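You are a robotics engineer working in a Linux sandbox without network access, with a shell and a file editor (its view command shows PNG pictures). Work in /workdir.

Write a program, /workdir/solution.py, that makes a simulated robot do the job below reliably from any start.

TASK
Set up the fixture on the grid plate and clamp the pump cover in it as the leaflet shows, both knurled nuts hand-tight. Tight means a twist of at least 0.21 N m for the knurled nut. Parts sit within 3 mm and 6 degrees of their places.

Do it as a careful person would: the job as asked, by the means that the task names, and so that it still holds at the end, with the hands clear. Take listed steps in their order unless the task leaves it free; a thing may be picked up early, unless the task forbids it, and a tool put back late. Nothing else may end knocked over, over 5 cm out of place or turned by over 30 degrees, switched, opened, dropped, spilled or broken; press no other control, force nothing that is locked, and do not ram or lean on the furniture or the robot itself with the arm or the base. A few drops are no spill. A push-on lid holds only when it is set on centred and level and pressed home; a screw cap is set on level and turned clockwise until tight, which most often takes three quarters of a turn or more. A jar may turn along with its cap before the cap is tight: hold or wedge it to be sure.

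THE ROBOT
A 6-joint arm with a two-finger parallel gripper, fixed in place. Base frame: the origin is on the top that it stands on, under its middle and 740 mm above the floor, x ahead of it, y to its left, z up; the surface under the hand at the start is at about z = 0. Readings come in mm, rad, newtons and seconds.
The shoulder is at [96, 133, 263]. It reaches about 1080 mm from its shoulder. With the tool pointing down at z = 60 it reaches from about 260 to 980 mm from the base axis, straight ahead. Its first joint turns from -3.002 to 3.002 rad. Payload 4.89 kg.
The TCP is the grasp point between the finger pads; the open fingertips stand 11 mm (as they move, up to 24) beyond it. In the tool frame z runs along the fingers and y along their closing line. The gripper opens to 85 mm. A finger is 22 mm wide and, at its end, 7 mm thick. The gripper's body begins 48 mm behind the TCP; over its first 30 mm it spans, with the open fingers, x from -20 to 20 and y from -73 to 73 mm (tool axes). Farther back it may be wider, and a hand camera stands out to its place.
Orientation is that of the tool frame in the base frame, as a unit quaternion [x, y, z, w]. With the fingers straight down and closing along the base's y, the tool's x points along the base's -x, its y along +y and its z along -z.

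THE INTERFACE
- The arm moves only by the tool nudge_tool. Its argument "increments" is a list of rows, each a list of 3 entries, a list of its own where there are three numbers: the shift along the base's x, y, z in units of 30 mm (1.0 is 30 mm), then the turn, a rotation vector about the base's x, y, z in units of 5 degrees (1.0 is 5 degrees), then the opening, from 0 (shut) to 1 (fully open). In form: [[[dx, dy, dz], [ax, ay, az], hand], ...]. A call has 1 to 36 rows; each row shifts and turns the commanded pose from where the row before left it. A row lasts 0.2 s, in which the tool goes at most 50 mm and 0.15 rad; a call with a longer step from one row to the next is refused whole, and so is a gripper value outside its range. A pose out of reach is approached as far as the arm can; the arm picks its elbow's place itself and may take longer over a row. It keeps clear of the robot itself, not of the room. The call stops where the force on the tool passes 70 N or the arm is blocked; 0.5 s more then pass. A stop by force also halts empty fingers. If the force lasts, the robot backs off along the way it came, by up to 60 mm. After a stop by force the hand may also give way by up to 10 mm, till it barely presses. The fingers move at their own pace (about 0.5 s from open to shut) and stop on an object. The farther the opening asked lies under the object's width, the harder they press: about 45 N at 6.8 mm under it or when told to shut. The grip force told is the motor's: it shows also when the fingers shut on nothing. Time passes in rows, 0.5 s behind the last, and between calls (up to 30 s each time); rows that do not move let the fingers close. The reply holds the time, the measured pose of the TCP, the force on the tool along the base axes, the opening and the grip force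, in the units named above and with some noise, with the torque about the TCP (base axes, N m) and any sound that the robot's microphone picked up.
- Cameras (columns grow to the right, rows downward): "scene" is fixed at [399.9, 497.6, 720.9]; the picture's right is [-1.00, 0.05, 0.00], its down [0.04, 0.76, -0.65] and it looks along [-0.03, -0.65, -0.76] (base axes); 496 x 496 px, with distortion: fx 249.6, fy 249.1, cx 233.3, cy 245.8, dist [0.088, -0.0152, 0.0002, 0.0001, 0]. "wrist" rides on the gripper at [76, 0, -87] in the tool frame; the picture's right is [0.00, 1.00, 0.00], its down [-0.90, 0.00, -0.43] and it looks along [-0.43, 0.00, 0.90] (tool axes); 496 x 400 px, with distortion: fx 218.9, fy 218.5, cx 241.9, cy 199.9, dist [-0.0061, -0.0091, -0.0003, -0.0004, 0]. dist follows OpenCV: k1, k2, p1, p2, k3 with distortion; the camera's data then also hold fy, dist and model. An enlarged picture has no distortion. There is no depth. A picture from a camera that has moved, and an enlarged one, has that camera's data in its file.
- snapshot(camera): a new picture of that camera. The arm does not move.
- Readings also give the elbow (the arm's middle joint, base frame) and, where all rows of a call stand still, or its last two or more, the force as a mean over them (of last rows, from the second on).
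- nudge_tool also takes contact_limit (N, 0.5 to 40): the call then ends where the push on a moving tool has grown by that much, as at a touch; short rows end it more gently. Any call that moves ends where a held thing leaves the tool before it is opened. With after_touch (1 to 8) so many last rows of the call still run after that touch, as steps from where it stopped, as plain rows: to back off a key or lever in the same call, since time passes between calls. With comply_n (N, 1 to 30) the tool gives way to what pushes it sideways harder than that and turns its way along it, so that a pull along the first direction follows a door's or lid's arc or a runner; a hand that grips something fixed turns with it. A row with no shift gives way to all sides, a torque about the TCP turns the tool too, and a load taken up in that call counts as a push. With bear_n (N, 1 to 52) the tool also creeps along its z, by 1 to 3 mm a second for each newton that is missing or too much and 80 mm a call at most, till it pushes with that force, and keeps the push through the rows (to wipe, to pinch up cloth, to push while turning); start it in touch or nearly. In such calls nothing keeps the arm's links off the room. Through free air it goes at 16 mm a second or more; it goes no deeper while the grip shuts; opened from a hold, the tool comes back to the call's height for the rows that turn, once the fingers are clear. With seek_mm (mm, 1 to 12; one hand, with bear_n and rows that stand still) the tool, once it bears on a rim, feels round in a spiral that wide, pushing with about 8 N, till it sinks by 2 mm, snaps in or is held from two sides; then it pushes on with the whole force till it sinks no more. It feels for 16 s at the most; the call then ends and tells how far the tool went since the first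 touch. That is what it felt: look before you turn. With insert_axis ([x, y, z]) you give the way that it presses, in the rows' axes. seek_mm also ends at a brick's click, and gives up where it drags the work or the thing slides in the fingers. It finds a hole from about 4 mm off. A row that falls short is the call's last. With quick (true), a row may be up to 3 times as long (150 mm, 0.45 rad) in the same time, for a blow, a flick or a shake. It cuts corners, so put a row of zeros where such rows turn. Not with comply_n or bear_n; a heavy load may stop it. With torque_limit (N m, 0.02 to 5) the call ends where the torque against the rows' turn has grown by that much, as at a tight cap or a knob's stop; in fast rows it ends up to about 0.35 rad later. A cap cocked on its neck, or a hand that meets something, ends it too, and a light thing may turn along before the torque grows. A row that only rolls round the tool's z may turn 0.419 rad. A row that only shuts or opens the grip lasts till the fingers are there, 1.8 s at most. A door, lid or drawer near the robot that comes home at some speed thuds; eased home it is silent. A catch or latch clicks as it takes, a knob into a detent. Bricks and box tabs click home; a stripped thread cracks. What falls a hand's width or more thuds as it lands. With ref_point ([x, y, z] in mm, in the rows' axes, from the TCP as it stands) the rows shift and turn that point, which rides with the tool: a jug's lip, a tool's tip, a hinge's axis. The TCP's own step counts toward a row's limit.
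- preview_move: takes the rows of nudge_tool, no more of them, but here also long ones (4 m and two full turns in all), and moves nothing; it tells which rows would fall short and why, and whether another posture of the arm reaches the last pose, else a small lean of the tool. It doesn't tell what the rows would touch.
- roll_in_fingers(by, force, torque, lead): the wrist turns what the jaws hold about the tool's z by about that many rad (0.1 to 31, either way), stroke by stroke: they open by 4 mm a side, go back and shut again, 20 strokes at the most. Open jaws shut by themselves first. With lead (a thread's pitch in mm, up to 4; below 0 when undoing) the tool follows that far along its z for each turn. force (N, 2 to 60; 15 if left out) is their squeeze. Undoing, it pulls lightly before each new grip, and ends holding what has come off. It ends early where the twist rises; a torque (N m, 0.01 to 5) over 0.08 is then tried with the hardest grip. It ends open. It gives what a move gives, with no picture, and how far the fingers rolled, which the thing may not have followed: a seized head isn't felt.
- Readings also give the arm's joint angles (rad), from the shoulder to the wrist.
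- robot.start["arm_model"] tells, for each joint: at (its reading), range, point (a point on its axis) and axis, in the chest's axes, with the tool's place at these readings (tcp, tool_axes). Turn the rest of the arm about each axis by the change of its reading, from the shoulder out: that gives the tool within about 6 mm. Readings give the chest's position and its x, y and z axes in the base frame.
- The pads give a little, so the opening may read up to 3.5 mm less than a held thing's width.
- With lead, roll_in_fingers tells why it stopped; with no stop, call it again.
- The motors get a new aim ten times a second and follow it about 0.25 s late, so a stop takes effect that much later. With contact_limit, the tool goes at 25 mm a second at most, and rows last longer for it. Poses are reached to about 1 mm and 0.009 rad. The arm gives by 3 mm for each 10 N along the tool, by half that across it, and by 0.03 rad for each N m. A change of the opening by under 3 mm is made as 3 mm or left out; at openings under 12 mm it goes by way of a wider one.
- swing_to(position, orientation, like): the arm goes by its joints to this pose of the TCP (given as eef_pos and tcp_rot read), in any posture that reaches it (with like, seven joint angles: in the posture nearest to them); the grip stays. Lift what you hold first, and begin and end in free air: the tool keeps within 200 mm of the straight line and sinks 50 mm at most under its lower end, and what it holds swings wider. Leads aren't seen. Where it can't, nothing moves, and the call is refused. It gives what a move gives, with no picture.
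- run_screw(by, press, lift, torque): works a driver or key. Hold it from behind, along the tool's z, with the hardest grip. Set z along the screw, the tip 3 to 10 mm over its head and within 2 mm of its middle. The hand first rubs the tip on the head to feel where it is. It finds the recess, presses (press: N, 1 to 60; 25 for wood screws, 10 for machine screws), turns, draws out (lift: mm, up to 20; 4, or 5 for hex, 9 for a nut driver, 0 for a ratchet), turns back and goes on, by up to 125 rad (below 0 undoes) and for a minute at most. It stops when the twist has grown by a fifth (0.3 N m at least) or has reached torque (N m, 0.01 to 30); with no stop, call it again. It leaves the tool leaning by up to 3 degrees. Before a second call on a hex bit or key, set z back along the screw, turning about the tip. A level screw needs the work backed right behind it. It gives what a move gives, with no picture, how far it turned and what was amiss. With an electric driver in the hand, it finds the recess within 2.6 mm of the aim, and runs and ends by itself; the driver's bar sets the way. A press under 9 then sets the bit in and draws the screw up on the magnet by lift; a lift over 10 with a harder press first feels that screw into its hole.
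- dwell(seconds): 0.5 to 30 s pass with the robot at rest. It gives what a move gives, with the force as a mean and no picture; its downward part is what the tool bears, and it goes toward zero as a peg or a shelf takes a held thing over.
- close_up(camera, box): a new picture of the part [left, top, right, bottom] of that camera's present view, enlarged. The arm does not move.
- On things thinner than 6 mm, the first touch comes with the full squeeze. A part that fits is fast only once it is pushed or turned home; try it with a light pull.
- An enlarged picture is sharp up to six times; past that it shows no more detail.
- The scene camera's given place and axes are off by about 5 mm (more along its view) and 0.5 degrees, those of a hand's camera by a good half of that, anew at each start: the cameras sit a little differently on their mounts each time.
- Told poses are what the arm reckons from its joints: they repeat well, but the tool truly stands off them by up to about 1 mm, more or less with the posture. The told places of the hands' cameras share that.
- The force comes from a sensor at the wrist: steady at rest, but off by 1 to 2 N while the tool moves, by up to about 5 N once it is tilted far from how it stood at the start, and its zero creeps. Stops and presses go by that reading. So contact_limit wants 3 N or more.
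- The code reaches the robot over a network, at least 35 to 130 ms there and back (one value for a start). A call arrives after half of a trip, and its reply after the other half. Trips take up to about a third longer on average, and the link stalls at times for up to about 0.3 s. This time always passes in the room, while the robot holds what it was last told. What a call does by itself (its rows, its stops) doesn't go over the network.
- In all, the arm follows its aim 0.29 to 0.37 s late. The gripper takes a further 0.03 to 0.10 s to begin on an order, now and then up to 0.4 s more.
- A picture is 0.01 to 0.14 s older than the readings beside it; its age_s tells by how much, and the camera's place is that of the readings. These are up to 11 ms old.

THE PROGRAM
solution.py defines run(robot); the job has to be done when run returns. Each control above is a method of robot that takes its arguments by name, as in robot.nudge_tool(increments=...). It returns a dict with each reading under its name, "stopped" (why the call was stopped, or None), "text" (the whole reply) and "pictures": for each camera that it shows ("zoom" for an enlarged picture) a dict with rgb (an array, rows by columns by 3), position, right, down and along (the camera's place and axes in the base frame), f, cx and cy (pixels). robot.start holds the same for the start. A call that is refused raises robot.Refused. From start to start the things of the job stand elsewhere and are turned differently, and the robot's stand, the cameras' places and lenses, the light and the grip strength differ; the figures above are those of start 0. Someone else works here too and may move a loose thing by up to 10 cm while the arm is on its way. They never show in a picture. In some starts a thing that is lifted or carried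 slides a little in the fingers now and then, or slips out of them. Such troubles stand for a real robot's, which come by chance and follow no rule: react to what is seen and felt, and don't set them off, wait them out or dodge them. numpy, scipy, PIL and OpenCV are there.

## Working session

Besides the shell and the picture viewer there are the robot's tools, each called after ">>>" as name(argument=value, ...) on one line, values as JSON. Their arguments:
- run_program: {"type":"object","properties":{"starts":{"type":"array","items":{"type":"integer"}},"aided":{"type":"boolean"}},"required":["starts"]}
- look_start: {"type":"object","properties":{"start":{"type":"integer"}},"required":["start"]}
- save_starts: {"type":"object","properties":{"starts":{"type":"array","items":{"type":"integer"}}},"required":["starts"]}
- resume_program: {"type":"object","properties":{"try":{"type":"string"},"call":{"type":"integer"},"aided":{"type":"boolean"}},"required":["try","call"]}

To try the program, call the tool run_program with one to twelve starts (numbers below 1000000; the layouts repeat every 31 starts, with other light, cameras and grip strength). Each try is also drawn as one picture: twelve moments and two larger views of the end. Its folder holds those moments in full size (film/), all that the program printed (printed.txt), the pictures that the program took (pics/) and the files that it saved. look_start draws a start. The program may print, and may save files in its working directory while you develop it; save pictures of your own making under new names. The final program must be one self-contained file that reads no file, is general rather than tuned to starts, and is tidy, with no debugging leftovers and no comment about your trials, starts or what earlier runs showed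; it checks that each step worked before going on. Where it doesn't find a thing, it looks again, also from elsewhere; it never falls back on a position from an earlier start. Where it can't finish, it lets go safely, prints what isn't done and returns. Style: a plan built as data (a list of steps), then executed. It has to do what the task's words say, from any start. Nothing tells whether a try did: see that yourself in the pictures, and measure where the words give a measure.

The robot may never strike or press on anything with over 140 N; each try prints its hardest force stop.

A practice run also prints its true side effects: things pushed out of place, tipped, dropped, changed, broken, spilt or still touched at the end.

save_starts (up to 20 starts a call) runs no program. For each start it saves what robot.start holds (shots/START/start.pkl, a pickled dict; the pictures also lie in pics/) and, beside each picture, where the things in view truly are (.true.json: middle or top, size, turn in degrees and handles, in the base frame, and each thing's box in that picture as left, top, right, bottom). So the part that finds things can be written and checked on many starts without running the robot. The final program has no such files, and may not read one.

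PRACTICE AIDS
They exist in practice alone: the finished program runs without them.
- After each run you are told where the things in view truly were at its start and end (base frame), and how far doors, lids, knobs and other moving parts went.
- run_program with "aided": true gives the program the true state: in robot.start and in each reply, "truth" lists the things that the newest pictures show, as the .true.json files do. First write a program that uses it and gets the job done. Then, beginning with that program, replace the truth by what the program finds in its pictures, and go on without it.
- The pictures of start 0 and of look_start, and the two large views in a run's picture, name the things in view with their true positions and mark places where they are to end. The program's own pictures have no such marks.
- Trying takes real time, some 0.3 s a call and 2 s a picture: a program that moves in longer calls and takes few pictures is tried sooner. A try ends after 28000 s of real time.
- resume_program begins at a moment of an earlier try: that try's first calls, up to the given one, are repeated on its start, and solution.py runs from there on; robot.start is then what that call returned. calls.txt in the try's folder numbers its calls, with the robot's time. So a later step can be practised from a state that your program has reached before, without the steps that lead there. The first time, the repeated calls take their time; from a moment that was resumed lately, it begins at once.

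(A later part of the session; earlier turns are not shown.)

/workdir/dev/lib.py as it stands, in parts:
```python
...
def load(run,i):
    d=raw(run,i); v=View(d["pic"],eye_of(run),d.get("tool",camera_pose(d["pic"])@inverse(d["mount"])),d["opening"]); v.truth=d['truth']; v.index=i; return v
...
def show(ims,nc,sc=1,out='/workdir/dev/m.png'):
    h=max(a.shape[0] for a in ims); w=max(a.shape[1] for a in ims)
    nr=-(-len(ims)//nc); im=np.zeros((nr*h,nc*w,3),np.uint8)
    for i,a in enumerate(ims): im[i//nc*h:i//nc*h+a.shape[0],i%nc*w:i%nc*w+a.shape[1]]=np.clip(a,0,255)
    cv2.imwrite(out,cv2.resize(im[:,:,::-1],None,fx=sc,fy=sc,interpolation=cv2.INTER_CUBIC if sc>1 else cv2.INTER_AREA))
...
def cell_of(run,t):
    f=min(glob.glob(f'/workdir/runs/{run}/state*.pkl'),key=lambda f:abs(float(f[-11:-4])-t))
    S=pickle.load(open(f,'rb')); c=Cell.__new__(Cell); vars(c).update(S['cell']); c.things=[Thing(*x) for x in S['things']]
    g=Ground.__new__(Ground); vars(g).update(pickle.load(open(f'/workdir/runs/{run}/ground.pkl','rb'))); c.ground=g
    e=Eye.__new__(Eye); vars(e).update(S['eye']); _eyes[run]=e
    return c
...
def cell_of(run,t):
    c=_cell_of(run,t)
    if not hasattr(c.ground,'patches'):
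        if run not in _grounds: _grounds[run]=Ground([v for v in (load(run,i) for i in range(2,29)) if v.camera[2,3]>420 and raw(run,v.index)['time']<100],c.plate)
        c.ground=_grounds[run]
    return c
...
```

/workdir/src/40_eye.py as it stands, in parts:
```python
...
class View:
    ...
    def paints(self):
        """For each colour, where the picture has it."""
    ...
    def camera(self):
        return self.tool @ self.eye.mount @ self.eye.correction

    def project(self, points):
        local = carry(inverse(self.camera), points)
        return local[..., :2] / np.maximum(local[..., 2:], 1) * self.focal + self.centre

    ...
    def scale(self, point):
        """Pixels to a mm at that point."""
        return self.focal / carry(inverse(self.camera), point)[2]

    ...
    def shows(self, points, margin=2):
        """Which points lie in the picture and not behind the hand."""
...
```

```bash
cd /workdir && sed -n 1,340p src/50_job.py
```

```text
# ---------------------------------------------------------------- looking

SEEN = 0.5  # the agreement from which a part counts as seen
CLEAR = 0.75  # and that from which there is no doubt of it
ASIDES = (0, 0.15, -0.15)  # each new survey is turned by the next of these


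class Scout:
    """Takes the hand from place to place, and finds things with its camera."""

    def __init__(self, arm):
        self.arm, self.eye, self.cell = arm, Eye(arm), None
        self.stations, self.views, self.inspected = [], [], []
        self.asides = cycle(ASIDES)

    def bearing(self, point):
        return np.arctan2(*(point - self.arm.base)[1::-1])

    def route(self, goal, opening, load=None):
        """Poses from above the tool to above goal, if need be by way of the plate; or none."""
        arm, room, hub = self.arm, Room(self.arm, self.cell), self.cell.plate[:3, 3] + 220 * UP
        for stops in ([arm.at, goal], [arm.at, hand_pose(hub, self.bearing(hub)), goal]):
            legs = [room.way(a, b, opening, load) for a, b in zip(stops, stops[1:])]
            if all(legs) and arm.allows(sum(legs, []) + [goal]):
                return sum(legs, [])
        return []

    def prober(self, patience):
        """A test whether there is a way to a pose, which gives up after so many noes.

        It does not ask again about a pose that has the wrist and the camera where a barred
        one has them.
        """
        barred = []

        def has_way(tool, opening):
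            marks = carry(tool, [-self.arm.reach * UP, self.eye.mount[:3, 3]])
            if len(barred) >= patience or any(
                    (np.linalg.norm(marks - other, axis=1) < (40, 100)).all() for other in barred):
                return False
            if self.route(tool, opening):
                return True
            barred.append(marks)
            return False

        return has_way

    def travel(self, goal, opening=None, load=None):
        """Up, across and down to goal. Tells whether there was a way."""
        arm = self.arm
        poses = self.route(goal, max(opening or 0, arm.opening), load)
        if poses:
            if poses[0][2, 3] > arm.at[2, 3] + 1:
                arm.go(poses[0], stride=15 if load else 40)
            arm.follow(poses[1:], opening)
            if poses[-1][2, 3] > goal[2, 3] + 1:
                arm.go(goal, stride=20)
        return bool(poses)

    def view(self, points, margin, yaw, distance, slant, patience=100):
        """A view of the points from about that side, distance and slant."""
        room, has_way = Room(self.arm, self.cell), self.prober(patience)
        middle = np.atleast_2d(points).mean(0)
        options = product((0, 0.25, 0.6), within(165, 15) * DEG, within(40, 10) * DEG)
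        for farther, turn, lean in sorted(options, key=lambda option: np.abs(option) @ (2, 1, 2)):
            tool = self.eye.stand(middle, yaw + turn, distance * (1 + farther), slant * DEG, lean)
            if (room.gap(tool, FULL_OPENING, under=20) > 20
                    and abs(self.arm.posture(tool).roll) < 2.7
                    and has_way(tool, FULL_OPENING) and self.travel(tool, FULL_OPENING)):
                return self.eye.look(points, margin)
        raise Trouble("there is no place to look from")

    def pair(self, points, margin, distance, slant):
        """Two views of the points from different sides."""
        bearing = self.bearing(np.atleast_2d(points).mean(0))
        side = 1 if wrap(yaw_of(self.arm.at) + np.pi - bearing) > 0 else -1
        return [self.view(points, margin, bearing + turn * DEG, distance, slant)
                for turn in (55 * side, -55 * side)]

    # -- the workplace

    def explore(self, aside):
        """Find the plate, the leaflet and the parts, and fit the camera to the plate.

        aside: by how much the places to look from are turned.
        """
        self.cell, self.eye.correction = None, np.eye(4)
        self.cell = cell = Cell(self.find_plate(aside))
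        self.lay_out_stations(aside)
        for reach, enough in ((500, 0.75), (800, 0.55)):
            self.survey(reach)
            leaflet, share = Ground(self.views, cell.plate).leaflet()
            if DEBUG: say('leaflet', pp(leaflet), share)
            if share > enough:
                break
        else:
            raise Trouble("the leaflet was not found")
        cell.leaflet = carry(leaflet, LEAFLET)
        self.measure_plate(aside)
        self.identify(self.views, fallen=False)
        if cell.missing():
            self.survey(800)
            self.identify(self.views, fallen=False)
        cell.ground = Ground(self.views, cell.plate)
        cell.furnish()

    def find_plate(self, aside):
        """The plate's rough pose, but for a half turn, from views high over the table."""
        arm, eye = self.arm, self.eye
        arm.go(shifted(arm.at, UP * max(400 - arm.at[2, 3], 1)), FULL_OPENING)
        for bearing in np.radians([-15, -65, 35, -115, 85]) + aside:
            spot = carry(upright(arm.base * (1, 1, 0), bearing), (440, 0, 0))
            tool = eye.stand(spot, bearing, 500)
            if not arm.allows(arm.path(tool)):
                continue
            arm.go(tool)
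            plate, share = find_grid(eye.shoot((0, 0), (eye.size[0], CLEAR_ROWS)), PLATE_THICK)
            if share > 0.3:
                arm.go(eye.stand(plate[:3, 3], self.bearing(plate[:3, 3]), 420, 3 * DEG))
                view = eye.look(plate[:3, 3], 200)
                plate, share = find_grid(view, PLATE_THICK)
                if DEBUG: say('grid', share, pp(plate))
                if share > 0.6:
                    eye.take_table_colour(view, plate)
                    return plate
        raise Trouble("the grid plate was not found")

    def lay_out_stations(self, aside):
        """Places to survey, to and fro on arcs round the robot."""
        base = np.r_[self.arm.base[:2], self.cell.table]
        ahead = self.bearing(self.cell.plate[:3, 3]) + aside
        self.stations = [carry(upright(base, ahead + side * turn), (radius, 0, 0))
                         for radius, side in ((330, 1), (590, -1), (850, 1))
                         for turn in within(1.7, 270 / (radius + 60))]
        self.views = []

    def survey(self, reach):
        """Add views of the stations that are left within that reach of the plate."""
        distances = apart(np.reshape(self.stations, (-1, 3)), self.cell.plate[:3, 3])
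        for station in [s for s, distance in zip(self.stations, distances) if distance < reach]:
            with suppress(Trouble):
                self.views.append(self.view(station, 195, self.bearing(station), 440, 3, 15))
        self.stations = [s for s, distance in zip(self.stations, distances) if distance >= reach]

    def measure_plate(self, aside):
        """Feel the plate's height, fit it and the camera to views, and find its front."""
        arm, cell, plate = self.arm, self.cell, self.cell.plate
        ahead = self.bearing(plate[:3, 3])
        views, marks = [], {}
        yaws = yaw_of(plate) + aside + np.arange(4) * np.pi / 2
        for yaw in sorted(yaws, key=lambda yaw: wrap(yaw - ahead)):
            views.append(self.view(carry(plate, GRID), 12, yaw, 250, 8))
            side = -round(np.sin(yaw - yaw_of(plate)))
            if side:
                face = lattice([-70, 70], [65 * side, 30 * side], [-20, 0])
                marks[side] = self.view(carry(plate, face), 12, yaw, 290, 34)
        touch = hand_pose(carry(plate, (20, 20, fingertip(0))), ahead)
        if not self.travel(shifted(touch, 40 * UP), 1):
            raise Trouble("there is no free way to the plate")
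        arm.go(shifted(touch, 12 * UP), 0)
        if arm.go(shifted(touch, -10 * UP), stride=1.5, contact_limit=5):
            raise Trouble("the plate's top was not felt")
        top = arm.at[2, 3] - fingertip(0)
        arm.go(shifted(touch, 60 * UP))
        plate, share = self.eye.calibrate(views + list(marks.values()), plate, top)
        band = lattice(within(45, 0.4), [65], within(4, 0.4) - 11).reshape(-1, 21, 3)
        lettering = {side: view.detail(carry(plate, band * (1, side, 1)))
                     for side, view in marks.items()}
        if DEBUG: say('calibrated', pp(plate), share, pp(self.eye.correction)); say('label', np.array([lettering[1], lettering[-1]]) * 100)
        if share < 0.7 or max(lettering.values()) < 2 * min(lettering.values()):
            raise Trouble("the plate's holes or its label could not be made out")
        cell.plate = plate @ upright((0, 0, 0), np.pi * (lettering[1] > lettering[-1]))

    # -- the parts

    def sightings(self, views, fallen, spots):
        """Missing parts that seem to be at the spots, or else where their colour is, best first."""
        cell, found = self.cell, []
        for name in cell.missing():
            kind = KINDS[name]
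            tilts = kind.rests[:1 if kind.repeat else None] if fallen else None
            for spot in cell.blobs(views, name) if spots is None else spots:
                score, at = cell.examine(views, name, spot, tilts)
                thing = Thing(name, at)
                if fallen and spots is None and cell.ground.is_new(spot, kind.colour):
                    found.append((score + 1, thing if score > CLEAR else Thing(name, pose(spot))))
                elif score > SEEN and cell.is_free(thing, 10 if fallen else 2.5):
                    found.append((score, thing))
        return sorted(found, key=first, reverse=True)

    def identify(self, views, fallen, spots=None):
        """Take in the missing parts that the views show, looking closely where there is doubt."""
        cell, most_looks = self.cell, len(self.inspected) + 5
        while missing := cell.missing():
            sightings = self.sightings(views, fallen, spots)
            for score, thing in sightings:
                if (thing.name not in cell.missing() or not (fallen or cell.is_free(thing))
                        or any(apart(thing.middle, spot) < 8 for spot in self.inspected)):
                    continue
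                doubtful = fallen or score < CLEAR or any(
                    other.name != thing.name and rival > score - 0.15
                    and apart(other.middle, thing.middle) < 12 for rival, other in sightings)
                if DEBUG: say('sighting', thing.name, score, thing.middle, tilt_of(thing.at) / DEG, bool(doubtful))
                if not doubtful:
                    cell.things.append(thing)
                elif len(self.inspected) < most_looks:
                    self.inspected.append(thing.middle)
                    cell.things += self.inspect(thing)
            if cell.missing() == missing:
                break

    def inspect(self, sighted):
        """The missing part that two close views show where one was sighted, as a list."""
        cell, spot, fits = self.cell, sighted.middle, []
        views = self.pair(spot, 28 + np.ptp(sighted.shape.cloud, axis=0).max() / 2, 200, 22)
        names = [name for name in cell.missing() if KINDS[name].colour == sighted.kind.colour]
        for stage in range(3):
            for name in names:
                kind = KINDS[name]
                slants = [(12, 24), range(36, kind.rests[-1] or 50, 14)]
                slants = slants if kind.repeat else [range(15, 180, 25), []]
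                for tilt in [kind.rests, *slants][stage]:
                    score, at = cell.examine(views, name, spot, [tilt], polish=True)
                    if cell.is_free(Thing(name, at)):
                        fits.append((score, Thing(name, at)))
            score, thing = max(fits, key=first, default=(0, None))
            if score > CLEAR:
                break
        if DEBUG: say('  inspect', views[0].index, [(t.name[-3:], round(float(s), 2), round(tilt_of(t.at) / DEG)) for s, t in sorted(fits, key=first)[-4:]])
        if DEBUG: thing and tell(views[0].eye, thing)
        return [thing] if score > SEEN + 0.06 else []

    def search(self, lead):
        """Look for the missing parts round the lead, then on the plate, then everywhere."""
        cell, self.inspected = self.cell, []
        lead = cell.plate[:3, 3] if lead is None else lead
        views = self.pair(np.r_[lead[:2], cell.table], 170, 380, 10)
        self.identify(views, fallen=True)
        self.identify(views, True, [np.r_[lead[:2], cell.table + 10]])
        if cell.missing():
            views = self.pair(carry(cell.plate, GRID), 45, 300, 12)
            self.identify(views, fallen=True)
            spots = carry(cell.plate, lattice(within(160, 40), within(60, 30), [10]))
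            self.identify(views, True, spots)
        if cell.missing():
            self.lay_out_stations(next(self.asides))
        for reach in (500, 800):
            if cell.missing():
                self.survey(reach)
                self.identify(self.views, fallen=True)

    def locate(self, thing, views=None, reach=7):
        """How well the thing shows at about its place, and its pose, from where the hand is."""
        views = views or [self.eye.look(thing.cloud, reach + 3)]
        lying = np.sin(tilt_of(thing.at)) > 0.2
        turns = within(8, 4) * DEG if thing.kind.repeat or lying else [0]
        guesses = [turned(thing.at, turn * UP, thing.middle) for turn in turns]
        score, at = seek(views, thing.kind, guesses, lattice(*2 * [within(reach, 0.5)], [0]),
                         (2, 2, 0.2, 0.003, 0.003, 0.05))
        if DEBUG: say('locate', thing.name, views[0].index, score, at[:3, 3] - thing.at[:3, 3]); tell(self.eye, Thing(thing.name, at))
        return score, at


# ---------------------------------------------------------------- handling

NUT_START = 7.5  # how far over its seat a nut stands before it is turned
HOVER = 22  # how far over the fixture a part is looked at before it goes in


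class Load(Thing):
    """A part in the fingers.

    held is its pose in the tool's frame, and shown the pose that fits the pictures of it there.
    """

    def __init__(self, thing, width, view):
        super().__init__(thing.name, thing.at)
        self.width = width
        self.held = inverse(view.tool) @ thing.at
        self.score, self.shown = self._fit(view, [self.held], 1)

    def _fit(self, view, guesses, reach):
        axes = view.tool[:3, :3]
        shifts = lattice(within(2 * reach, 0.5), within(1, 0.5), within(reach, 0.5)) @ axes.T
        spread = (2, 0.5, 2, 0.02, 0.06, 0.04 if self.kind.repeat else 0.02)
        guesses = [view.tool @ held for held in guesses]
        score, at = seek([view], self.kind, guesses, shifts, spread, axes)
        return score, inverse(view.tool) @ at

    def follow(self, view):
        """Find and give how far the part has slid and turned since the last view."""
        score, shown = view.agreement(self.kind, view.tool @ self.shown), self.shown
        grip = (fingertip(self.width) - 6) * UP
        if score < self.score - 0.08:
            spins = within(12, 4) * DEG if self.kind.repeat else [0]
            guesses = [shifted(turned(shown @ pose(turn=spin * UP), (0, pitch, 0), grip), sag * UP)
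                       for sag, pitch, spin in product((0, 8, 16), within(16, 8) * DEG, spins)]
            fits = [(score + 0.05, shown), self._fit(view, [shown], 2), self._fit(view, guesses, 4)]
            merits = [fit - 0.004 * np.linalg.norm(held - shown) for fit, held in fits]
            score, shown = fits[np.argmax(merits)]
        if DEBUG: say('in hand', view.index, score, 'was', self.score, carry(shown, self.shape.middle) - carry(self.shown, self.shape.middle), np.degrees(rotvec(shown @ inverse(self.shown))))
        if score < 0.8 * SEEN:
            raise Trouble(f"the {self.name} can't be made out in the fingers")
        slide = shown @ inverse(self.shown)
        self.held, self.shown = slide @ self.held, shown
        if DEBUG: tell(view.eye, Thing(self.name, view.tool @ self.held))
        return np.linalg.norm(carry(slide, grip) - grip), np.linalg.norm(rotvec(slide))

    @property
    def is_straight(self):
        off_axis = apart(carry(self.held, self.shape.middle), UP)
        return -self.held[2, 2] > np.cos(3 * DEG) and off_axis < 2.5


class Job:
    """Carries out the plan's steps, and keeps track of those that are done."""

    def __init__(self, robot):
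        self.arm = Arm(robot)
        self.scout = Scout(self.arm)
        self.done, self.load, self.lead, self.tried = {}, None, None, []

    @property
    def cell(self):
        return self.scout.cell

    def work(self):
        """Try the first step that is not done, till all are done and seen to be so."""
        self.prepare()
        attempts = Counter()
        while len(self.done) < len(PLAN) or not self.review():
            step = next(step for step in PLAN if step not in self.done)
            attempts[step] += 1
            if attempts[step] > ATTEMPTS or self.arm.state["time"] > TIME_ALLOWED:
                raise Trouble(f"the {step.kind} gives too much trouble")
            try:
                self.attempt(step)
            except Trouble as trouble:
                print(f"{step.kind}: {trouble}")
                if DEBUG: say('TROUBLE', trouble)
```

```bash
cd /workdir && sed -n 340,660p src/50_job.py
```

```text
                if DEBUG: say('TROUBLE', trouble)
                self.recover()

    def prepare(self):
        for aside in ASIDES:
            try:
                return self.scout.explore(aside)
            except Trouble as trouble:
                print(f"Looking round: {trouble}")
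        raise Trouble("the workplace could not be made out")

    def recover(self):
        """Free the hand, find what has gone astray, and check what was done before."""
        with suppress(Trouble):
            self.let_go()
            if DEBUG: save_state(self, 'R')
            if self.cell.missing():
                self.scout.search(self.lead)
            if not self.cell.missing():
                self.review()

    def attempt(self, step):
        """Take one part as far towards the step's seat as one grasp can."""
        if DEBUG: say('=====', step.kind, step.seat, self.arm.state['time']); save_state(self, 'A')
        seat = self.seat(step)
        things = sorted((thing for thing in self.cell.things
                         if thing.name == step.kind and thing not in self.done.values()),
                        key=lambda thing: apart(thing.middle, seat.place))
        if not things:
            raise Trouble("it was not found")
        if step.action != "screw" and self.is_seated(things[0], seat):
            self.done[step] = things[0]
            return
        grasp = self.choose(step, things)
        self.lead = grasp.thing.middle
        self.tried.append(grasp.thing.at @ grasp.hold)
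        self.approach(grasp)
        self.grip(grasp)
        if not grasp.goal.is_seat:
            self.set_down([grasp.goal])
            self.scout.search(self.lead)
            return
        at = self.insert(step, seat)
        if step.action == "screw":
            self.tighten(at)
        if step.action == "press":
            self.press()
        thing = self.release(at)
        score, thing.at = self.scout.locate(thing)
        if score < 0.8 * SEEN or not self.is_seated(thing, seat):
            raise Trouble("it is not seen in its seat")
        self.cell.things.append(thing)
        self.done[step], self.tried = thing, []

    # -- choices

    def seat(self, step):
        repeat, plate = KINDS[step.kind].repeat, self.cell.plate
        yaws = np.arange(0, 2 * np.pi, repeat) if repeat else ROUND
        return Goal(carry(plate, step.seat), yaw_of(plate) + step.yaw + yaws, 0, True)

    @staticmethod
    def is_seated(thing, seat, above=2.0):
        """Whether the thing stands on the seat's axis, at most that far above it."""
        askew = np.abs(wrap(seat.yaws - yaw_of(thing.at))).min() * bool(thing.kind.repeat)
        return (apart(thing.at[:3, 3], seat.place) < 2.5 and thing.at[2, 3] < seat.place[2] + above
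                and max(tilt_of(thing.at), askew) < 4 * DEG)

    def clearings(self, near, tilts):
        """Goals on free parts of the table; a lying part is to lie across the arm's way."""
        scout = self.scout
        spots = (spot for spot in self.cell.ground.clearings(self.cell.things, self.arm.base, near)
                 if scout.route(hand_pose(spot + 40 * UP, scout.bearing(spot)), FULL_OPENING))
        for tilt, spot in product(tilts, islice(spots, 3)):
            crosswise = np.add.outer((np.pi / 2, -np.pi / 2), within(0.3, 0.3)).ravel()
            yaws = scout.bearing(spot) + crosswise if 45 < tilt < 135 else ROUND
            yield Goal(spot, yaws, tilt * DEG, False)

    def choose(self, step, things):
        """A grasp that takes one of the things to its seat, or else makes it easier to take."""
        kind, seat = KINDS[step.kind], self.seat(step)
        has_shank = step.seat[2] < 0
        rooms = [Room(self.arm, self.cell, thing) for thing in things]
        has_way = self.scout.prober(200)

        def allowed(tool, opening):
            is_new = all(np.abs(tool - other)[:3].dot((10, 10, 10, 0.2)).max() > 4
                         for other in self.tried)
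            return is_new and has_way(tool, opening)

        for thing, room in zip(things, rooms):
            if tilt_of(thing.at) < (135 if has_shank else 45) * DEG:
                if grasp := room.grasp(thing, kind.grips, seat, allowed, step.action != "fit"):
                    return grasp
        for thing, room in zip(things, rooms):
            tilt = tilt_of(thing.at) / DEG
            tilts = [rest for rest in (kind.rests[1:] if has_shank else (0, 55, *kind.rests[1:]))
                     if tilt - 135 < rest < tilt + 30]
            grips = kind.grips + (kind.spare if 45 < tilt < 135 else [])
            goals = list(self.clearings((thing.middle + seat.place) / 2, tilts))
            stopovers = room.stopovers(thing, goals, seat, self.scout.prober(40))
            for goal in chain(stopovers if has_shank else [], goals):
                if grasp := room.grasp(thing, grips, goal, allowed):
                    return grasp
        self.rake(things[0])
        raise Trouble("there was no way to take hold of it")

    # -- moves

    def backed_off(self, tool, thing):
        """The tool's pose drawn back till the fingertips are clear of the thing."""
        local = carry(inverse(tool), thing.cloud)
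        nearest = local[np.abs(local[:, 0]) < 25, 2].min()
        return tool @ pose((nearest - fingertip(0) - 12) * UP)

    def approach(self, grasp):
        """Bring the hand over the thing, and see exactly where that stands."""
        thing = grasp.thing
        if DEBUG: say('grasp', thing.name, 'lean', 180 - tilt_of(thing.at @ grasp.hold) / DEG, 'tip', carry(grasp.hold, fingertip(grasp.width) * UP), 'open', grasp.opening, grasp.goal.place, grasp.goal.tilt / DEG)
        if not self.scout.travel(self.backed_off(thing.at @ grasp.hold, thing), grasp.opening):
            raise Trouble("there is no free way to it")
        for _ in range(3):
            score, at = self.scout.locate(thing)
            if score < SEEN:
                break
            moved, thing.at = apart(at[:3, 3], thing.at[:3, 3]), at
            if moved < 2:
                return
            self.arm.go(self.backed_off(at @ grasp.hold, thing))
        self.cell.things.remove(thing)
        raise Trouble("it is not where it was last seen")

    def rake(self, thing):
        """Press the shut fingers on a thing that can't be gripped, and draw it into the open."""
        arm, self.tried = self.arm, []
        tool, way = Room(arm, self.cell, thing).raking(thing)
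        is_over = tool is not None and self.scout.travel(shifted(tool, 30 * UP), 1)
        if DEBUG: say('rake', thing.name, is_over and pp(tool), way)
        self.cell.things.remove(thing)
        self.lead = thing.middle
        if is_over:
            if not arm.go(shifted(tool, -6 * UP), 0, stride=2.5, contact_limit=4):
                arm.go(shifted(arm.at, way), stride=2, bear_n=5)
            arm.go(shifted(arm.at, 30 * UP), stride=4)

    def grip(self, grasp):
        """Close the fingers on the thing, and check that they hold it."""
        arm, thing = self.arm, grasp.thing
        tool = thing.at @ grasp.hold
        arm.aim(self.backed_off(tool, thing), 1.0)
        self.cell.things.remove(thing)
        if not arm.go(tool, stride=5, contact_limit=6):
            if np.linalg.norm(arm.at[:3, 3] - tool[:3, 3]) > 4:
                raise Trouble("the fingers met something on their way to it")
            arm.go(shifted(arm.at, UP))
        arm.still(2, 0)
        view = self.scout.eye.look(thing.cloud, 8)
        score, thing.at = self.scout.locate(thing, [view], 4)
        if abs(arm.opening - grasp.width + 1) > 3 or score < 0.8 * SEEN:
            raise Trouble("the fingers did not close on it")
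        self.load = Load(thing, grasp.width, view)

    def bring(self, goals, height):
        """Carry the load to that height over the first goal that suits it; gives its pose there."""
        load, hold, room = self.load, inverse(self.load.held), Room(self.arm, self.cell)
        for goal in goals:
            _, at = room.placing(load.kind, hold, load.width, goal, self.arm.at)
            if at is not None and self.scout.travel(shifted(at @ hold, height * UP), load=load):
                return at
        raise Trouble("there is no room to put it down as it is held")

    def line_up(self, step, at):
        """See how the load lies in the fingers, and bring it just over its pose in the seat."""
        arm, load = self.arm, self.load
        if arm.opening < load.width / 2:
            raise Trouble("it has slipped out of the fingers")
        view = self.scout.eye.look(carry(arm.at @ load.held, load.shape.cloud), 12)
        slid, turn = load.follow(view)
        if slid > 9 or turn > 20 * DEG or step.action == "screw" and not load.is_straight:
            raise Trouble("it has slid too far in the fingers")
        arm.aim(shifted(at @ inverse(load.held), (load.kind.entry + 3) * UP), 0.6)

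    def lower(self, step, at):
        """Lower the load to its pose in the seat, feeling for that. Tells whether it got there."""
        arm, load, is_nut = self.arm, self.load, step.action == "screw"
        tool = at @ inverse(load.held)
        end = NUT_START if is_nut else max(shortfall(load.kind, inverse(load.held), load.width), 0)
        if arm.at[2, 3] > tool[2, 3] + end - 3:
            arm.go(shifted(tool, (end - 4) * UP), stride=2, contact_limit=8)
        felt = ""
        if is_nut or arm.at[2, 3] > tool[2, 3] + end + 1.5:
            felt = arm.still(2, bear_n=12, seek_mm=4, insert_axis=[0, 0, -1])["stopped"] or ""
        if DEBUG: say('depth', (arm.at - tool)[:3, 3], 'end', end)
        above = arm.at[2, 3] - tool[2, 3] - end
        return above < 1.5 and (not is_nut or above > -3.5 and "sank" in felt)

    def insert(self, step, seat):
        """Take the load into its seat, unless it has already entered it; gives its pose there."""
        arm, load, entry = self.arm, self.load, self.load.kind.entry
        if self.is_seated(load, seat, entry):
            at = shifted(load.at, (seat.place - load.at[:3, 3]) * UP)
        else:
            at = self.bring([seat], entry + HOVER)
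            self.line_up(step, at)
        for tries_left in (2, 1, 0):
            if self.lower(step, at):
                return at
            rise = at[2, 3] + entry + HOVER - (arm.at @ load.held)[2, 3]
            if not arm.go(shifted(arm.at, rise * UP), stride=4, contact_limit=20):
                self.load = None
                raise Trouble("it has jammed on its way in")
            if tries_left:
                self.line_up(step, at)
        raise Trouble("it does not go into its seat")

    def press(self):
        """Press the load home with a yielding wrist, so that no pin stays cocked under it."""
        for _ in range(2):
            self.arm.still(5, bear_n=16, comply_n=1, insert_axis=[0, 0, -1])
        if self.arm.state["contact_force"][2] < 8:
            raise Trouble("it does not bear on its supports")

    def tighten(self, at):
        """Run the nut down till the twist asked for is reached; undo it if it binds too early."""
        arm, load, self.load = self.arm, self.load, None
        for _ in range(5):
            stopped = arm.call("roll_in_fingers", by=31, force=20, torque=TIGHT,
                               lead=THREAD_PITCH)["stopped"] or ""
            left = (arm.at @ load.held)[2, 3] - at[2, 3]
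            if DEBUG: say('left', left)
            if stopped or left < -5.5:
                break
        if "torque asked" in stopped and left < NUT_START / 2:
            self.load = load
            return
        if arm.opening > load.width / 2:
            arm.call("roll_in_fingers", by=-31, force=30, lead=-THREAD_PITCH)
            self.load = load if abs(arm.opening - load.width) < 3 else None
        raise Trouble("it did not run down tight")

    def set_down(self, goals):
        """Put the load on the table. As it may topple there, it has to be found anew."""
        at = self.bring(goals, 20)
        self.arm.go(shifted(at @ inverse(self.load.held), -8 * UP), stride=2.5, contact_limit=5)
        self.release(at)

    def release(self, at):
        """Open the fingers and draw them back from the load, which has that pose."""
        thing, opening = Thing(self.load.name, at), self.load.width + 8
        self.load, self.lead = None, at[:3, 3]
        self.arm.still(1, opening)
        self.arm.go(self.backed_off(self.arm.at, thing), stride=10)
        return thing

    def let_go(self):
        """After a trouble: put down what is still held, and lift the hand clear."""
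        arm, load = self.arm, self.load
        self.lead = arm.at[:3, 3]
        if load and arm.opening > 4:
            try:
                self.set_down(self.clearings(self.lead, load.kind.rests))
            except Trouble:
                if self.load and arm.opening > 4:
                    below = shifted(arm.at, (self.cell.table - arm.at[2, 3]) * UP)
                    arm.go(below, stride=4, contact_limit=5)
                self.lead = arm.at[:3, 3]
        self.load = None
        if arm.grip < arm.opening or arm.opening < 4:
            arm.still(1, arm.opening + 8)
        if arm.at[2, 3] < 150:
            arm.go(shifted(arm.at @ pose(-25 * UP), 25 * UP), stride=10)

    def review(self):
        """Check the fitted parts that lie open to view. Tells whether all are in their seats."""
        uncovered = [step for step, thing in self.done.items() if not any(
            other.middle[2] > thing.middle[2] and apart(other.cloud, thing.middle).min() < 8
            for other in self.cell.things)]
        bearing = self.scout.bearing(self.cell.plate[:3, 3])
        for turn in (0, 1.2, -1.2):
            if uncovered:
                points = np.concatenate([self.done[step].cloud for step in uncovered])
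                box = lattice(*zip(points.min(0), points.max(0)))
                view = self.scout.view(box, 12, bearing + turn, 260, 10)
                for step in uncovered[:]:
                    score, at = self.scout.locate(self.done[step], [view], 4)
                    if score > SEEN and self.is_seated(Thing(step.kind, at), self.seat(step)):
                        uncovered.remove(step)
        for step in uncovered:
            print(f"{step.kind}: it has left its seat")
            self.cell.things.remove(self.done.pop(step))
        return not uncovered


def run(robot):
    """Do the job, or as much of it as can be done, and end with the hand clear."""
    job = Job(robot)
    try:
        job.work()
    except Trouble as trouble:
        print(f"Stopped: {trouble}")
    try:
        if job.cell:
            job.let_go()
    except Trouble as trouble:
        print(f"The hand could not be lifted clear: {trouble}")
    for step in PLAN:
        if step not in job.done:
            print(f"Not done: {step.action} the {step.kind} at {step.seat[:2]}")
    if len(job.done) == len(PLAN):
        print("The fixture is set up and the cover is clamped.")
```

```bash
cd /workdir && cat dev/lib.py dev/bb.sh dev/ed.py dev/views.py dev/sum.py; ls runs/046_start22 | head -50; head -c 5000 runs/046_start22/log.txt | cut -c1-160 | grep -v '^      ' | head -50
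```

```text
import glob,pickle,os,sys,types
import numpy as np
np.set_printoptions(suppress=True,precision=2,linewidth=170)
exec(''.join(open(f).read() for f in sorted(glob.glob('/workdir/src/[0-9]*.py'))))
def log(*a): print(*[np.round(np.float64(x), 2).tolist() if isinstance(x, (np.ndarray, float, np.floating)) else x for x in a])
say=log
RUNS=['009_start0']+[f'010_start{k}' for k in range(1,8)]
def raw(run,i): return pickle.load(open(f'/workdir/runs/{run}/view{i:03d}.pkl','rb'))
def nviews(run): return len(glob.glob(f'/workdir/runs/{run}/view*.pkl'))
_eyes={}
def eye_of(run):
    if run not in _eyes:
        d=raw(run,nviews(run)-1); e=Eye.__new__(Eye); e.mount,e.correction=d['mount'],d['corr']; _eyes[run]=e; e.take_table_colour(load(run,1),plate_of(run))
    return _eyes[run]
def load(run,i):
    d=raw(run,i); v=View(d["pic"],eye_of(run),d.get("tool",camera_pose(d["pic"])@inverse(d["mount"])),d["opening"]); v.truth=d['truth']; v.index=i; return v
def plate_of(run):
    L=open(f'/workdir/runs/{run}/log.txt').read().split('\n')
    p=eval([l for l in L if l.startswith('calibrated')][0].split('calibrated ')[1].split(']')[0]+']')
    T=upright(p[:3],np.radians(p[5]))
    m=[l for l in L if l.startswith('label')]
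    if m:
        m=eval(m[0][6:])
        if m[0]>m[1]: T=T@upright((0,0,0),np.pi)
    return T
def survey(run): return [v for v in (load(run,i) for i in range(8,14)) if v.camera[2,3]>400]
def show(ims,nc,sc=1,out='/workdir/dev/m.png'):
    h=max(a.shape[0] for a in ims); w=max(a.shape[1] for a in ims)
    nr=-(-len(ims)//nc); im=np.zeros((nr*h,nc*w,3),np.uint8)
    for i,a in enumerate(ims): im[i//nc*h:i//nc*h+a.shape[0],i%nc*w:i%nc*w+a.shape[1]]=np.clip(a,0,255)
    cv2.imwrite(out,cv2.resize(im[:,:,::-1],None,fx=sc,fy=sc,interpolation=cv2.INTER_CUBIC if sc>1 else cv2.INTER_AREA))
def draw(im,view,shape,at,col=(255,0,255),sc=1):
    for u,v in view.project(carry(at,view.outline(shape,at)[:,0])): cv2.circle(im,(int((u+.5)*sc),int((v+.5)*sc)),0 if sc<2 else 1,col,-1)
def cell_of(run,t):
    f=min(glob.glob(f'/workdir/runs/{run}/state*.pkl'),key=lambda f:abs(float(f[-11:-4])-t))
    S=pickle.load(open(f,'rb')); c=Cell.__new__(Cell); vars(c).update(S['cell']); c.things=[Thing(*x) for x in S['things']]
    g=Ground.__new__(Ground); vars(g).update(pickle.load(open(f'/workdir/runs/{run}/ground.pkl','rb'))); c.ground=g
    e=Eye.__new__(Eye); vars(e).update(S['eye']); _eyes[run]=e
    return c
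_cell_of=cell_of; _grounds={}
def cell_of(run,t):
    c=_cell_of(run,t)
    if not hasattr(c.ground,'patches'):
        if run not in _grounds: _grounds[run]=Ground([v for v in (load(run,i) for i in range(2,29)) if v.camera[2,3]>420 and raw(run,v.index)['time']<100],c.plate)
        c.ground=_grounds[run]
    return c
def job_of(run,t):
    f=min(glob.glob(f'/workdir/runs/{run}/state*.pkl'),key=lambda f:abs(float(f[-11:-4])-t)); S=pickle.load(open(f,'rb'))
    j=Job.__new__(Job); j.arm=Arm.__new__(Arm); vars(j.arm).update(S['arm']); j.scout=Scout.__new__(Scout); j.scout.arm=j.arm; j.scout.cell=cell_of(run,t)
    j.done={PLAN[i]:j.cell.things[k] for i,k in S['done']}; j.tried=[]; j.load=None
    j.arm.state=dict(eef_pos=[600,-100,200],tcp_rot=[0,1,0,0],opening=85); j.arm.allows=lambda p:True
    return j
cd /workdir/dev; (python3 ${1:-benchB}.py 0 > b0.txt 2>&1 & python3 ${1:-benchB}.py 1 > b1.txt 2>&1; wait); cat b0.txt b1.txt | cut -c1-1500
def sub(f,a,b,n=1):
    import glob
    f=glob.glob('/workdir/src/'+f+'*')[0]
    s=open(f).read(); assert s.count(a)>=1,(f,a); assert n==0 or s.count(a)==1,(f,a,'many'); open(f,'w').write(s.replace(a,b))
def between(f,a,b,new):
    import glob
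    f=glob.glob('/workdir/src/'+f+'*')[0]
    s=open(f).read(); i=s.index(a); j=s.index(b,i+1) if b else len(s); open(f,'w').write(s[:i]+new+s[j:])
import sys,pickle,cv2,numpy as np
d=sys.argv[1]; nc=int(sys.argv[2]); sc=float(sys.argv[3]); ims=[]
for i in sys.argv[4:]:
    a=pickle.load(open(f'{d}/view{int(i):03d}.pkl','rb'))['pic']['rgb'][:,:,::-1].copy(); cv2.putText(a,i,(5,22),0,.8,(0,255,255),2); ims.append(a)
h=max(a.shape[0] for a in ims); w=max(a.shape[1] for a in ims)
nr=-(-len(ims)//nc); im=np.zeros((nr*h,nc*w,3),np.uint8)
for i,a in enumerate(ims): im[i//nc*h:i//nc*h+a.shape[0],i%nc*w:i%nc*w+a.shape[1]]=a
cv2.imwrite('/workdir/dev/m.png',cv2.resize(im,None,fx=sc,fy=sc,interpolation=cv2.INTER_CUBIC if sc>1 else cv2.INTER_AREA))
import sys,glob,re
for d in sorted(glob.glob(f'/workdir/runs/{sys.argv[1]}*')):
    L=open(d+'/log.txt').read().split('\n'); out=[]
    for i,l in enumerate(L):
        if l.startswith('====='): out.append('|'+l.split(' (')[0].split()[-1]+'@'+l.split()[-1].split('.')[0])
        elif l.startswith('TROUBLE'): out.append(f'[L{i+1} '+l[8:60].replace('stopped in ','')+']')
        elif 'seek_mm' in l: out.append('seek')
        elif l.startswith('  inspect') and out: out.append('insp')
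    print(d.split('/')[-1],' '.join(out))
calls.txt
film
film.png
ground.pkl
log.txt
pics
printed.txt
solution.py
stateA_00155.5.pkl
stateA_00181.5.pkl
stateA_00227.1.pkl
stateA_00260.7.pkl
stateA_00287.5.pkl
stateA_00310.3.pkl
stateA_00347.0.pkl
stateA_00377.1.pkl
stateR_00196.2.pkl
stateR_00360.0.pkl
view000.pkl
view001.pkl
view002.pkl
view003.pkl
view004.pkl
view005.pkl
view006.pkl
view007.pkl
view008.pkl
view009.pkl
view010.pkl
view011.pkl
view012.pkl
view013.pkl
view014.pkl
view015.pkl
view016.pkl
view017.pkl
view018.pkl
view019.pkl
view020.pkl
view021.pkl
view022.pkl
view023.pkl
view024.pkl
view025.pkl
view026.pkl
view027.pkl
view028.pkl
view029.pkl
view030.pkl
view031.pkl
grid 0.87 [566.11, -214.68, 22.0, 0.0, 0.0, 135.0]
leaflet [390.11, -334.68, 0.0, 0.0, 0.0, 127.5] 1.0
calibrated [565.31, -212.13, 21.46, 0.0, 0.0, 135.07] 0.99 [-1.48, 1.84, -0.94, 0.25, 0.42, -0.33]
label [0.61, 20.98]
sighting clamp strap 0.97 [632.58, -2.8, 5.46] 0.0 False
sighting pump cover 0.96 [318.32, -47.46, 16.46] 0.0 False
sighting knurled nut 0.96 [458.46, 45.81, 8.46] 0.0 False
sighting knurled nut 0.95 [661.97, -90.13, 8.46] 0.0 False
sighting clamp strap 0.95 [415.4, -237.9, 5.46] 0.0 False
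sighting thick washer 0.94 [716.51, -180.14, 16.46] 0.0 True
  inspect 21 [('pad', 0.44, 167), ('her', 0.45, 90), ('pad', 0.62, 18), ('her', 0.89, 0)]
    truth [718.0, -180.0, 17.0] 135.0 0 err [-0.85, -0.24, -0.54] tilt 0.0
sighting heel post 0.94 [653.32, -543.64, 24.96] 0.0 False
sighting thick washer 0.92 [752.43, -215.46, 16.46] 0.0 True
  inspect 23 [('pad', 0.39, 98), ('her', 0.44, 90), ('pad', 0.61, 23), ('her', 0.91, 0)]
    truth [753.0, -216.0, 17.0] 135.0 0 err [-0.13, 0.37, -0.54] tilt 0.0
sighting rest pad 0.92 [671.43, -372.85, 13.46] 0.0 False
sighting rest pad 0.88 [680.82, -418.44, 13.46] 0.0 False
sighting locating pin 0.81 [623.42, -396.58, 19.46] 0.0 False
sighting heel post 0.8 [923.16, -285.84, 24.96] 0.0 False
sighting datum ball 0.75 [898.93, -336.52, 24.45] 0.0 True
  inspect 25 [('all', 0.21, 93), ('all', 0.79, 0)]
    truth [899.0, -337.0, 25.0] -28.0 0 err [-0.38, 0.29, -0.55] tilt 0.0
===== rest pad (-40, 40, -14) 155.5
grasp rest pad lean 0.0 tip [0.0, 0.0, 16.9] open 34.0 [565.38, -268.69, 7.46] 0.0
locate rest pad 33 0.89 [0.99, -0.25, 0.09]
    truth [672.0, -373.0, 14.0] 54.0 0 err [0.44, -0.1, -0.45] tilt 0.04
locate rest pad 34 0.81 [-0.59, 0.18, 0.03]
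    truth [672.0, -373.0, 14.0] 54.0 1 err [-0.13, 0.05, -0.42] tilt 0.22
in hand 35 0.83 was 0.82 [0.0, 0.0, 0.0] [0.0, -0.0, 0.0]
    truth [566.0, -268.0, 58.0] 56.0 0 err [0.21, -0.73, -0.22] tilt 0.16
```

```bash
cd /workdir && grep -v '^      ' runs/046_start22/log.txt | cut -c1-200 | head -70; nproc; ls shots | head -50
```

```text
grid 0.87 [566.11, -214.68, 22.0, 0.0, 0.0, 135.0]
leaflet [390.11, -334.68, 0.0, 0.0, 0.0, 127.5] 1.0
calibrated [565.31, -212.13, 21.46, 0.0, 0.0, 135.07] 0.99 [-1.48, 1.84, -0.94, 0.25, 0.42, -0.33]
label [0.61, 20.98]
sighting clamp strap 0.97 [632.58, -2.8, 5.46] 0.0 False
sighting pump cover 0.96 [318.32, -47.46, 16.46] 0.0 False
sighting knurled nut 0.96 [458.46, 45.81, 8.46] 0.0 False
sighting knurled nut 0.95 [661.97, -90.13, 8.46] 0.0 False
sighting clamp strap 0.95 [415.4, -237.9, 5.46] 0.0 False
sighting thick washer 0.94 [716.51, -180.14, 16.46] 0.0 True
  inspect 21 [('pad', 0.44, 167), ('her', 0.45, 90), ('pad', 0.62, 18), ('her', 0.89, 0)]
    truth [718.0, -180.0, 17.0] 135.0 0 err [-0.85, -0.24, -0.54] tilt 0.0
sighting heel post 0.94 [653.32, -543.64, 24.96] 0.0 False
sighting thick washer 0.92 [752.43, -215.46, 16.46] 0.0 True
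  inspect 23 [('pad', 0.39, 98), ('her', 0.44, 90), ('pad', 0.61, 23), ('her', 0.91, 0)]
    truth [753.0, -216.0, 17.0] 135.0 0 err [-0.13, 0.37, -0.54] tilt 0.0
sighting rest pad 0.92 [671.43, -372.85, 13.46] 0.0 False
sighting rest pad 0.88 [680.82, -418.44, 13.46] 0.0 False
sighting locating pin 0.81 [623.42, -396.58, 19.46] 0.0 False
sighting heel post 0.8 [923.16, -285.84, 24.96] 0.0 False
sighting datum ball 0.75 [898.93, -336.52, 24.45] 0.0 True
  inspect 25 [('all', 0.21, 93), ('all', 0.79, 0)]
    truth [899.0, -337.0, 25.0] -28.0 0 err [-0.38, 0.29, -0.55] tilt 0.0
===== rest pad (-40, 40, -14) 155.5
grasp rest pad lean 0.0 tip [0.0, 0.0, 16.9] open 34.0 [565.38, -268.69, 7.46] 0.0
locate rest pad 33 0.89 [0.99, -0.25, 0.09]
    truth [672.0, -373.0, 14.0] 54.0 0 err [0.44, -0.1, -0.45] tilt 0.04
locate rest pad 34 0.81 [-0.59, 0.18, 0.03]
    truth [672.0, -373.0, 14.0] 54.0 1 err [-0.13, 0.05, -0.42] tilt 0.22
in hand 35 0.83 was 0.82 [0.0, 0.0, 0.0] [0.0, -0.0, 0.0]
    truth [566.0, -268.0, 58.0] 56.0 0 err [0.21, -0.73, -0.22] tilt 0.16
depth [0.25, -0.33, 0.32] end 0
locate rest pad 36 0.86 [0.29, -0.07, 0.01]
    truth [565.0, -269.0, 22.0] 56.0 0 err [0.68, 0.23, -0.53] tilt 0.04
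===== rest pad (40, -40, -14) 181.5
grasp rest pad lean 10.0 tip [6.45, -3.72, 18.56] open 29.51 [565.25, -155.56, 7.46] 0.0
locate rest pad 37 0.84 [1.02, -0.37, 0.04]
    truth [682.0, -419.0, 14.0] 26.0 0 err [-0.15, 0.17, -0.5] tilt 0.06
locate rest pad 38 0.78 [-0.49, -0.43, 0.01]
    truth [681.0, -419.0, 14.0] 27.0 1 err [0.33, -0.29, -0.49] tilt 0.19
TROUBLE stopped in row 3: the held thing left the tool; the commanded pose is now the measured one
sighting rest pad 1.74 [684.02, -386.79, 27.46] 0.0 True
  inspect 41 [('pad', 0.34, 8), ('pad', 0.41, 180), ('pad', 0.76, 90), ('pad', 0.76, 90)]
    truth [682.0, -387.0, 10.0] -120.0 90 err [-0.2, -0.28, -0.54] tilt 90.0
sighting locating pin 1.64 [687.47, -340.57, 33.46] 0.0 True
  inspect 43 [('pin', 0.43, 40), ('pin', 0.55, 79), ('pin', 0.55, 79), ('pin', 0.72, 90)]
    truth [688.0, -341.0, 10.0] -49.0 90 err [-0.27, -0.26, -0.54] tilt 90.0
locate rest pad 45 0.87 [-0.57, 0.12, -0.03]
    truth [565.0, -269.0, 22.0] 56.0 0 err [0.11, 0.35, -0.56] tilt 0.05
===== rest pad (40, -40, -14) 227.1
grasp rest pad lean 0.0 tip [6.0, 0.0, 20.5] open 31.23 [525.31, -372.13, -0.54] 90.0
locate rest pad 46 0.78 [0.11, -0.17, 0.05]
    truth [682.0, -387.0, 10.0] -120.0 90 err [-0.07, -0.42, -0.5] tilt 90.01
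locate rest pad 47 0.64 [0.17, 0.9, 0.04]
    truth [682.0, -386.0, 10.0] -120.0 90 err [0.13, -0.45, -0.47] tilt 90.05
sighting rest pad 1.73 [527.09, -373.08, 27.46] 0.0 True
  inspect 50 [('pad', 0.41, 180), ('pad', 0.83, 90), ('pad', 0.84, 90)]
    truth [526.0, -374.0, 10.0] -56.0 90 err [0.06, 0.01, -0.54] tilt 90.0
===== rest pad (40, -40, -14) 260.7
grasp rest pad lean 35.0 tip [1.31, -0.0, 19.58] open 34.0 [565.25, -155.56, 7.46] 0.0
locate rest pad 52 0.85 [-0.36, -0.55, 0.21]
    truth [526.0, -374.0, 10.0] -56.0 90 err [-0.31, -0.52, -0.33] tilt 90.01
locate rest pad 53 0.8 [-0.18, -0.49, 0.18]
    truth [526.0, -375.0, 10.0] -57.0 90 err [-0.44, -0.08, -0.14] tilt 89.98
in hand 54 0.92 was 0.8 [0.0, 0.0, 0.0] [0.0, 0.0, -0.0]
    truth [565.0, -156.0, 58.0] 96.0 0 err [-0.05, 0.48, -1.24] tilt 0.1
depth [0.09, -0.01, 3.83] end 6.08
locate rest pad 55 0.94 [-0.02, 0.22, 0.01]
    truth [566.0, -156.0, 22.0] 92.0 0 err [-0.75, 0.64, -0.53] tilt 0.11
===== locating pin (40, 40, -14) 287.5
2
0
1
2
3
4
5
6
7
```

```bash
cd /workdir && cat > dev/t.py <<'E'
from lib import *
run='046_start22'
c=cell_of(run,155)
ims=[]
for i in range(2,33):
    v=load(run,i)
    if v.camera[2,3]<400: continue
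    p=np.array([712,-391,14.])
    if v.shows(p):
        u=v.project(p).astype(int); print(i,u,v.scale(p),v.size)
        pad=np.pad(v.rgb,((90,90),(90,90),(0,0))); m=np.pad(v.paints['brass'],90)
        a=pad[u[1]:u[1]+180,u[0]:u[0]+180]; b=np.dstack([m[u[1]:u[1]+180,u[0]:u[0]+180]*255]*3)
        ims+= [a,b]
show(ims,4,2)
E
cd dev && python3 t.py
```

```text
7 [154 354] 0.8657170916036421 [496 394]
8 [428 338] 0.8786882249171689 [496 394]
11 [389  82] 1.1805861579381725 [496 394]
12 [122  83] 1.1862721649441679 [496 394]
```

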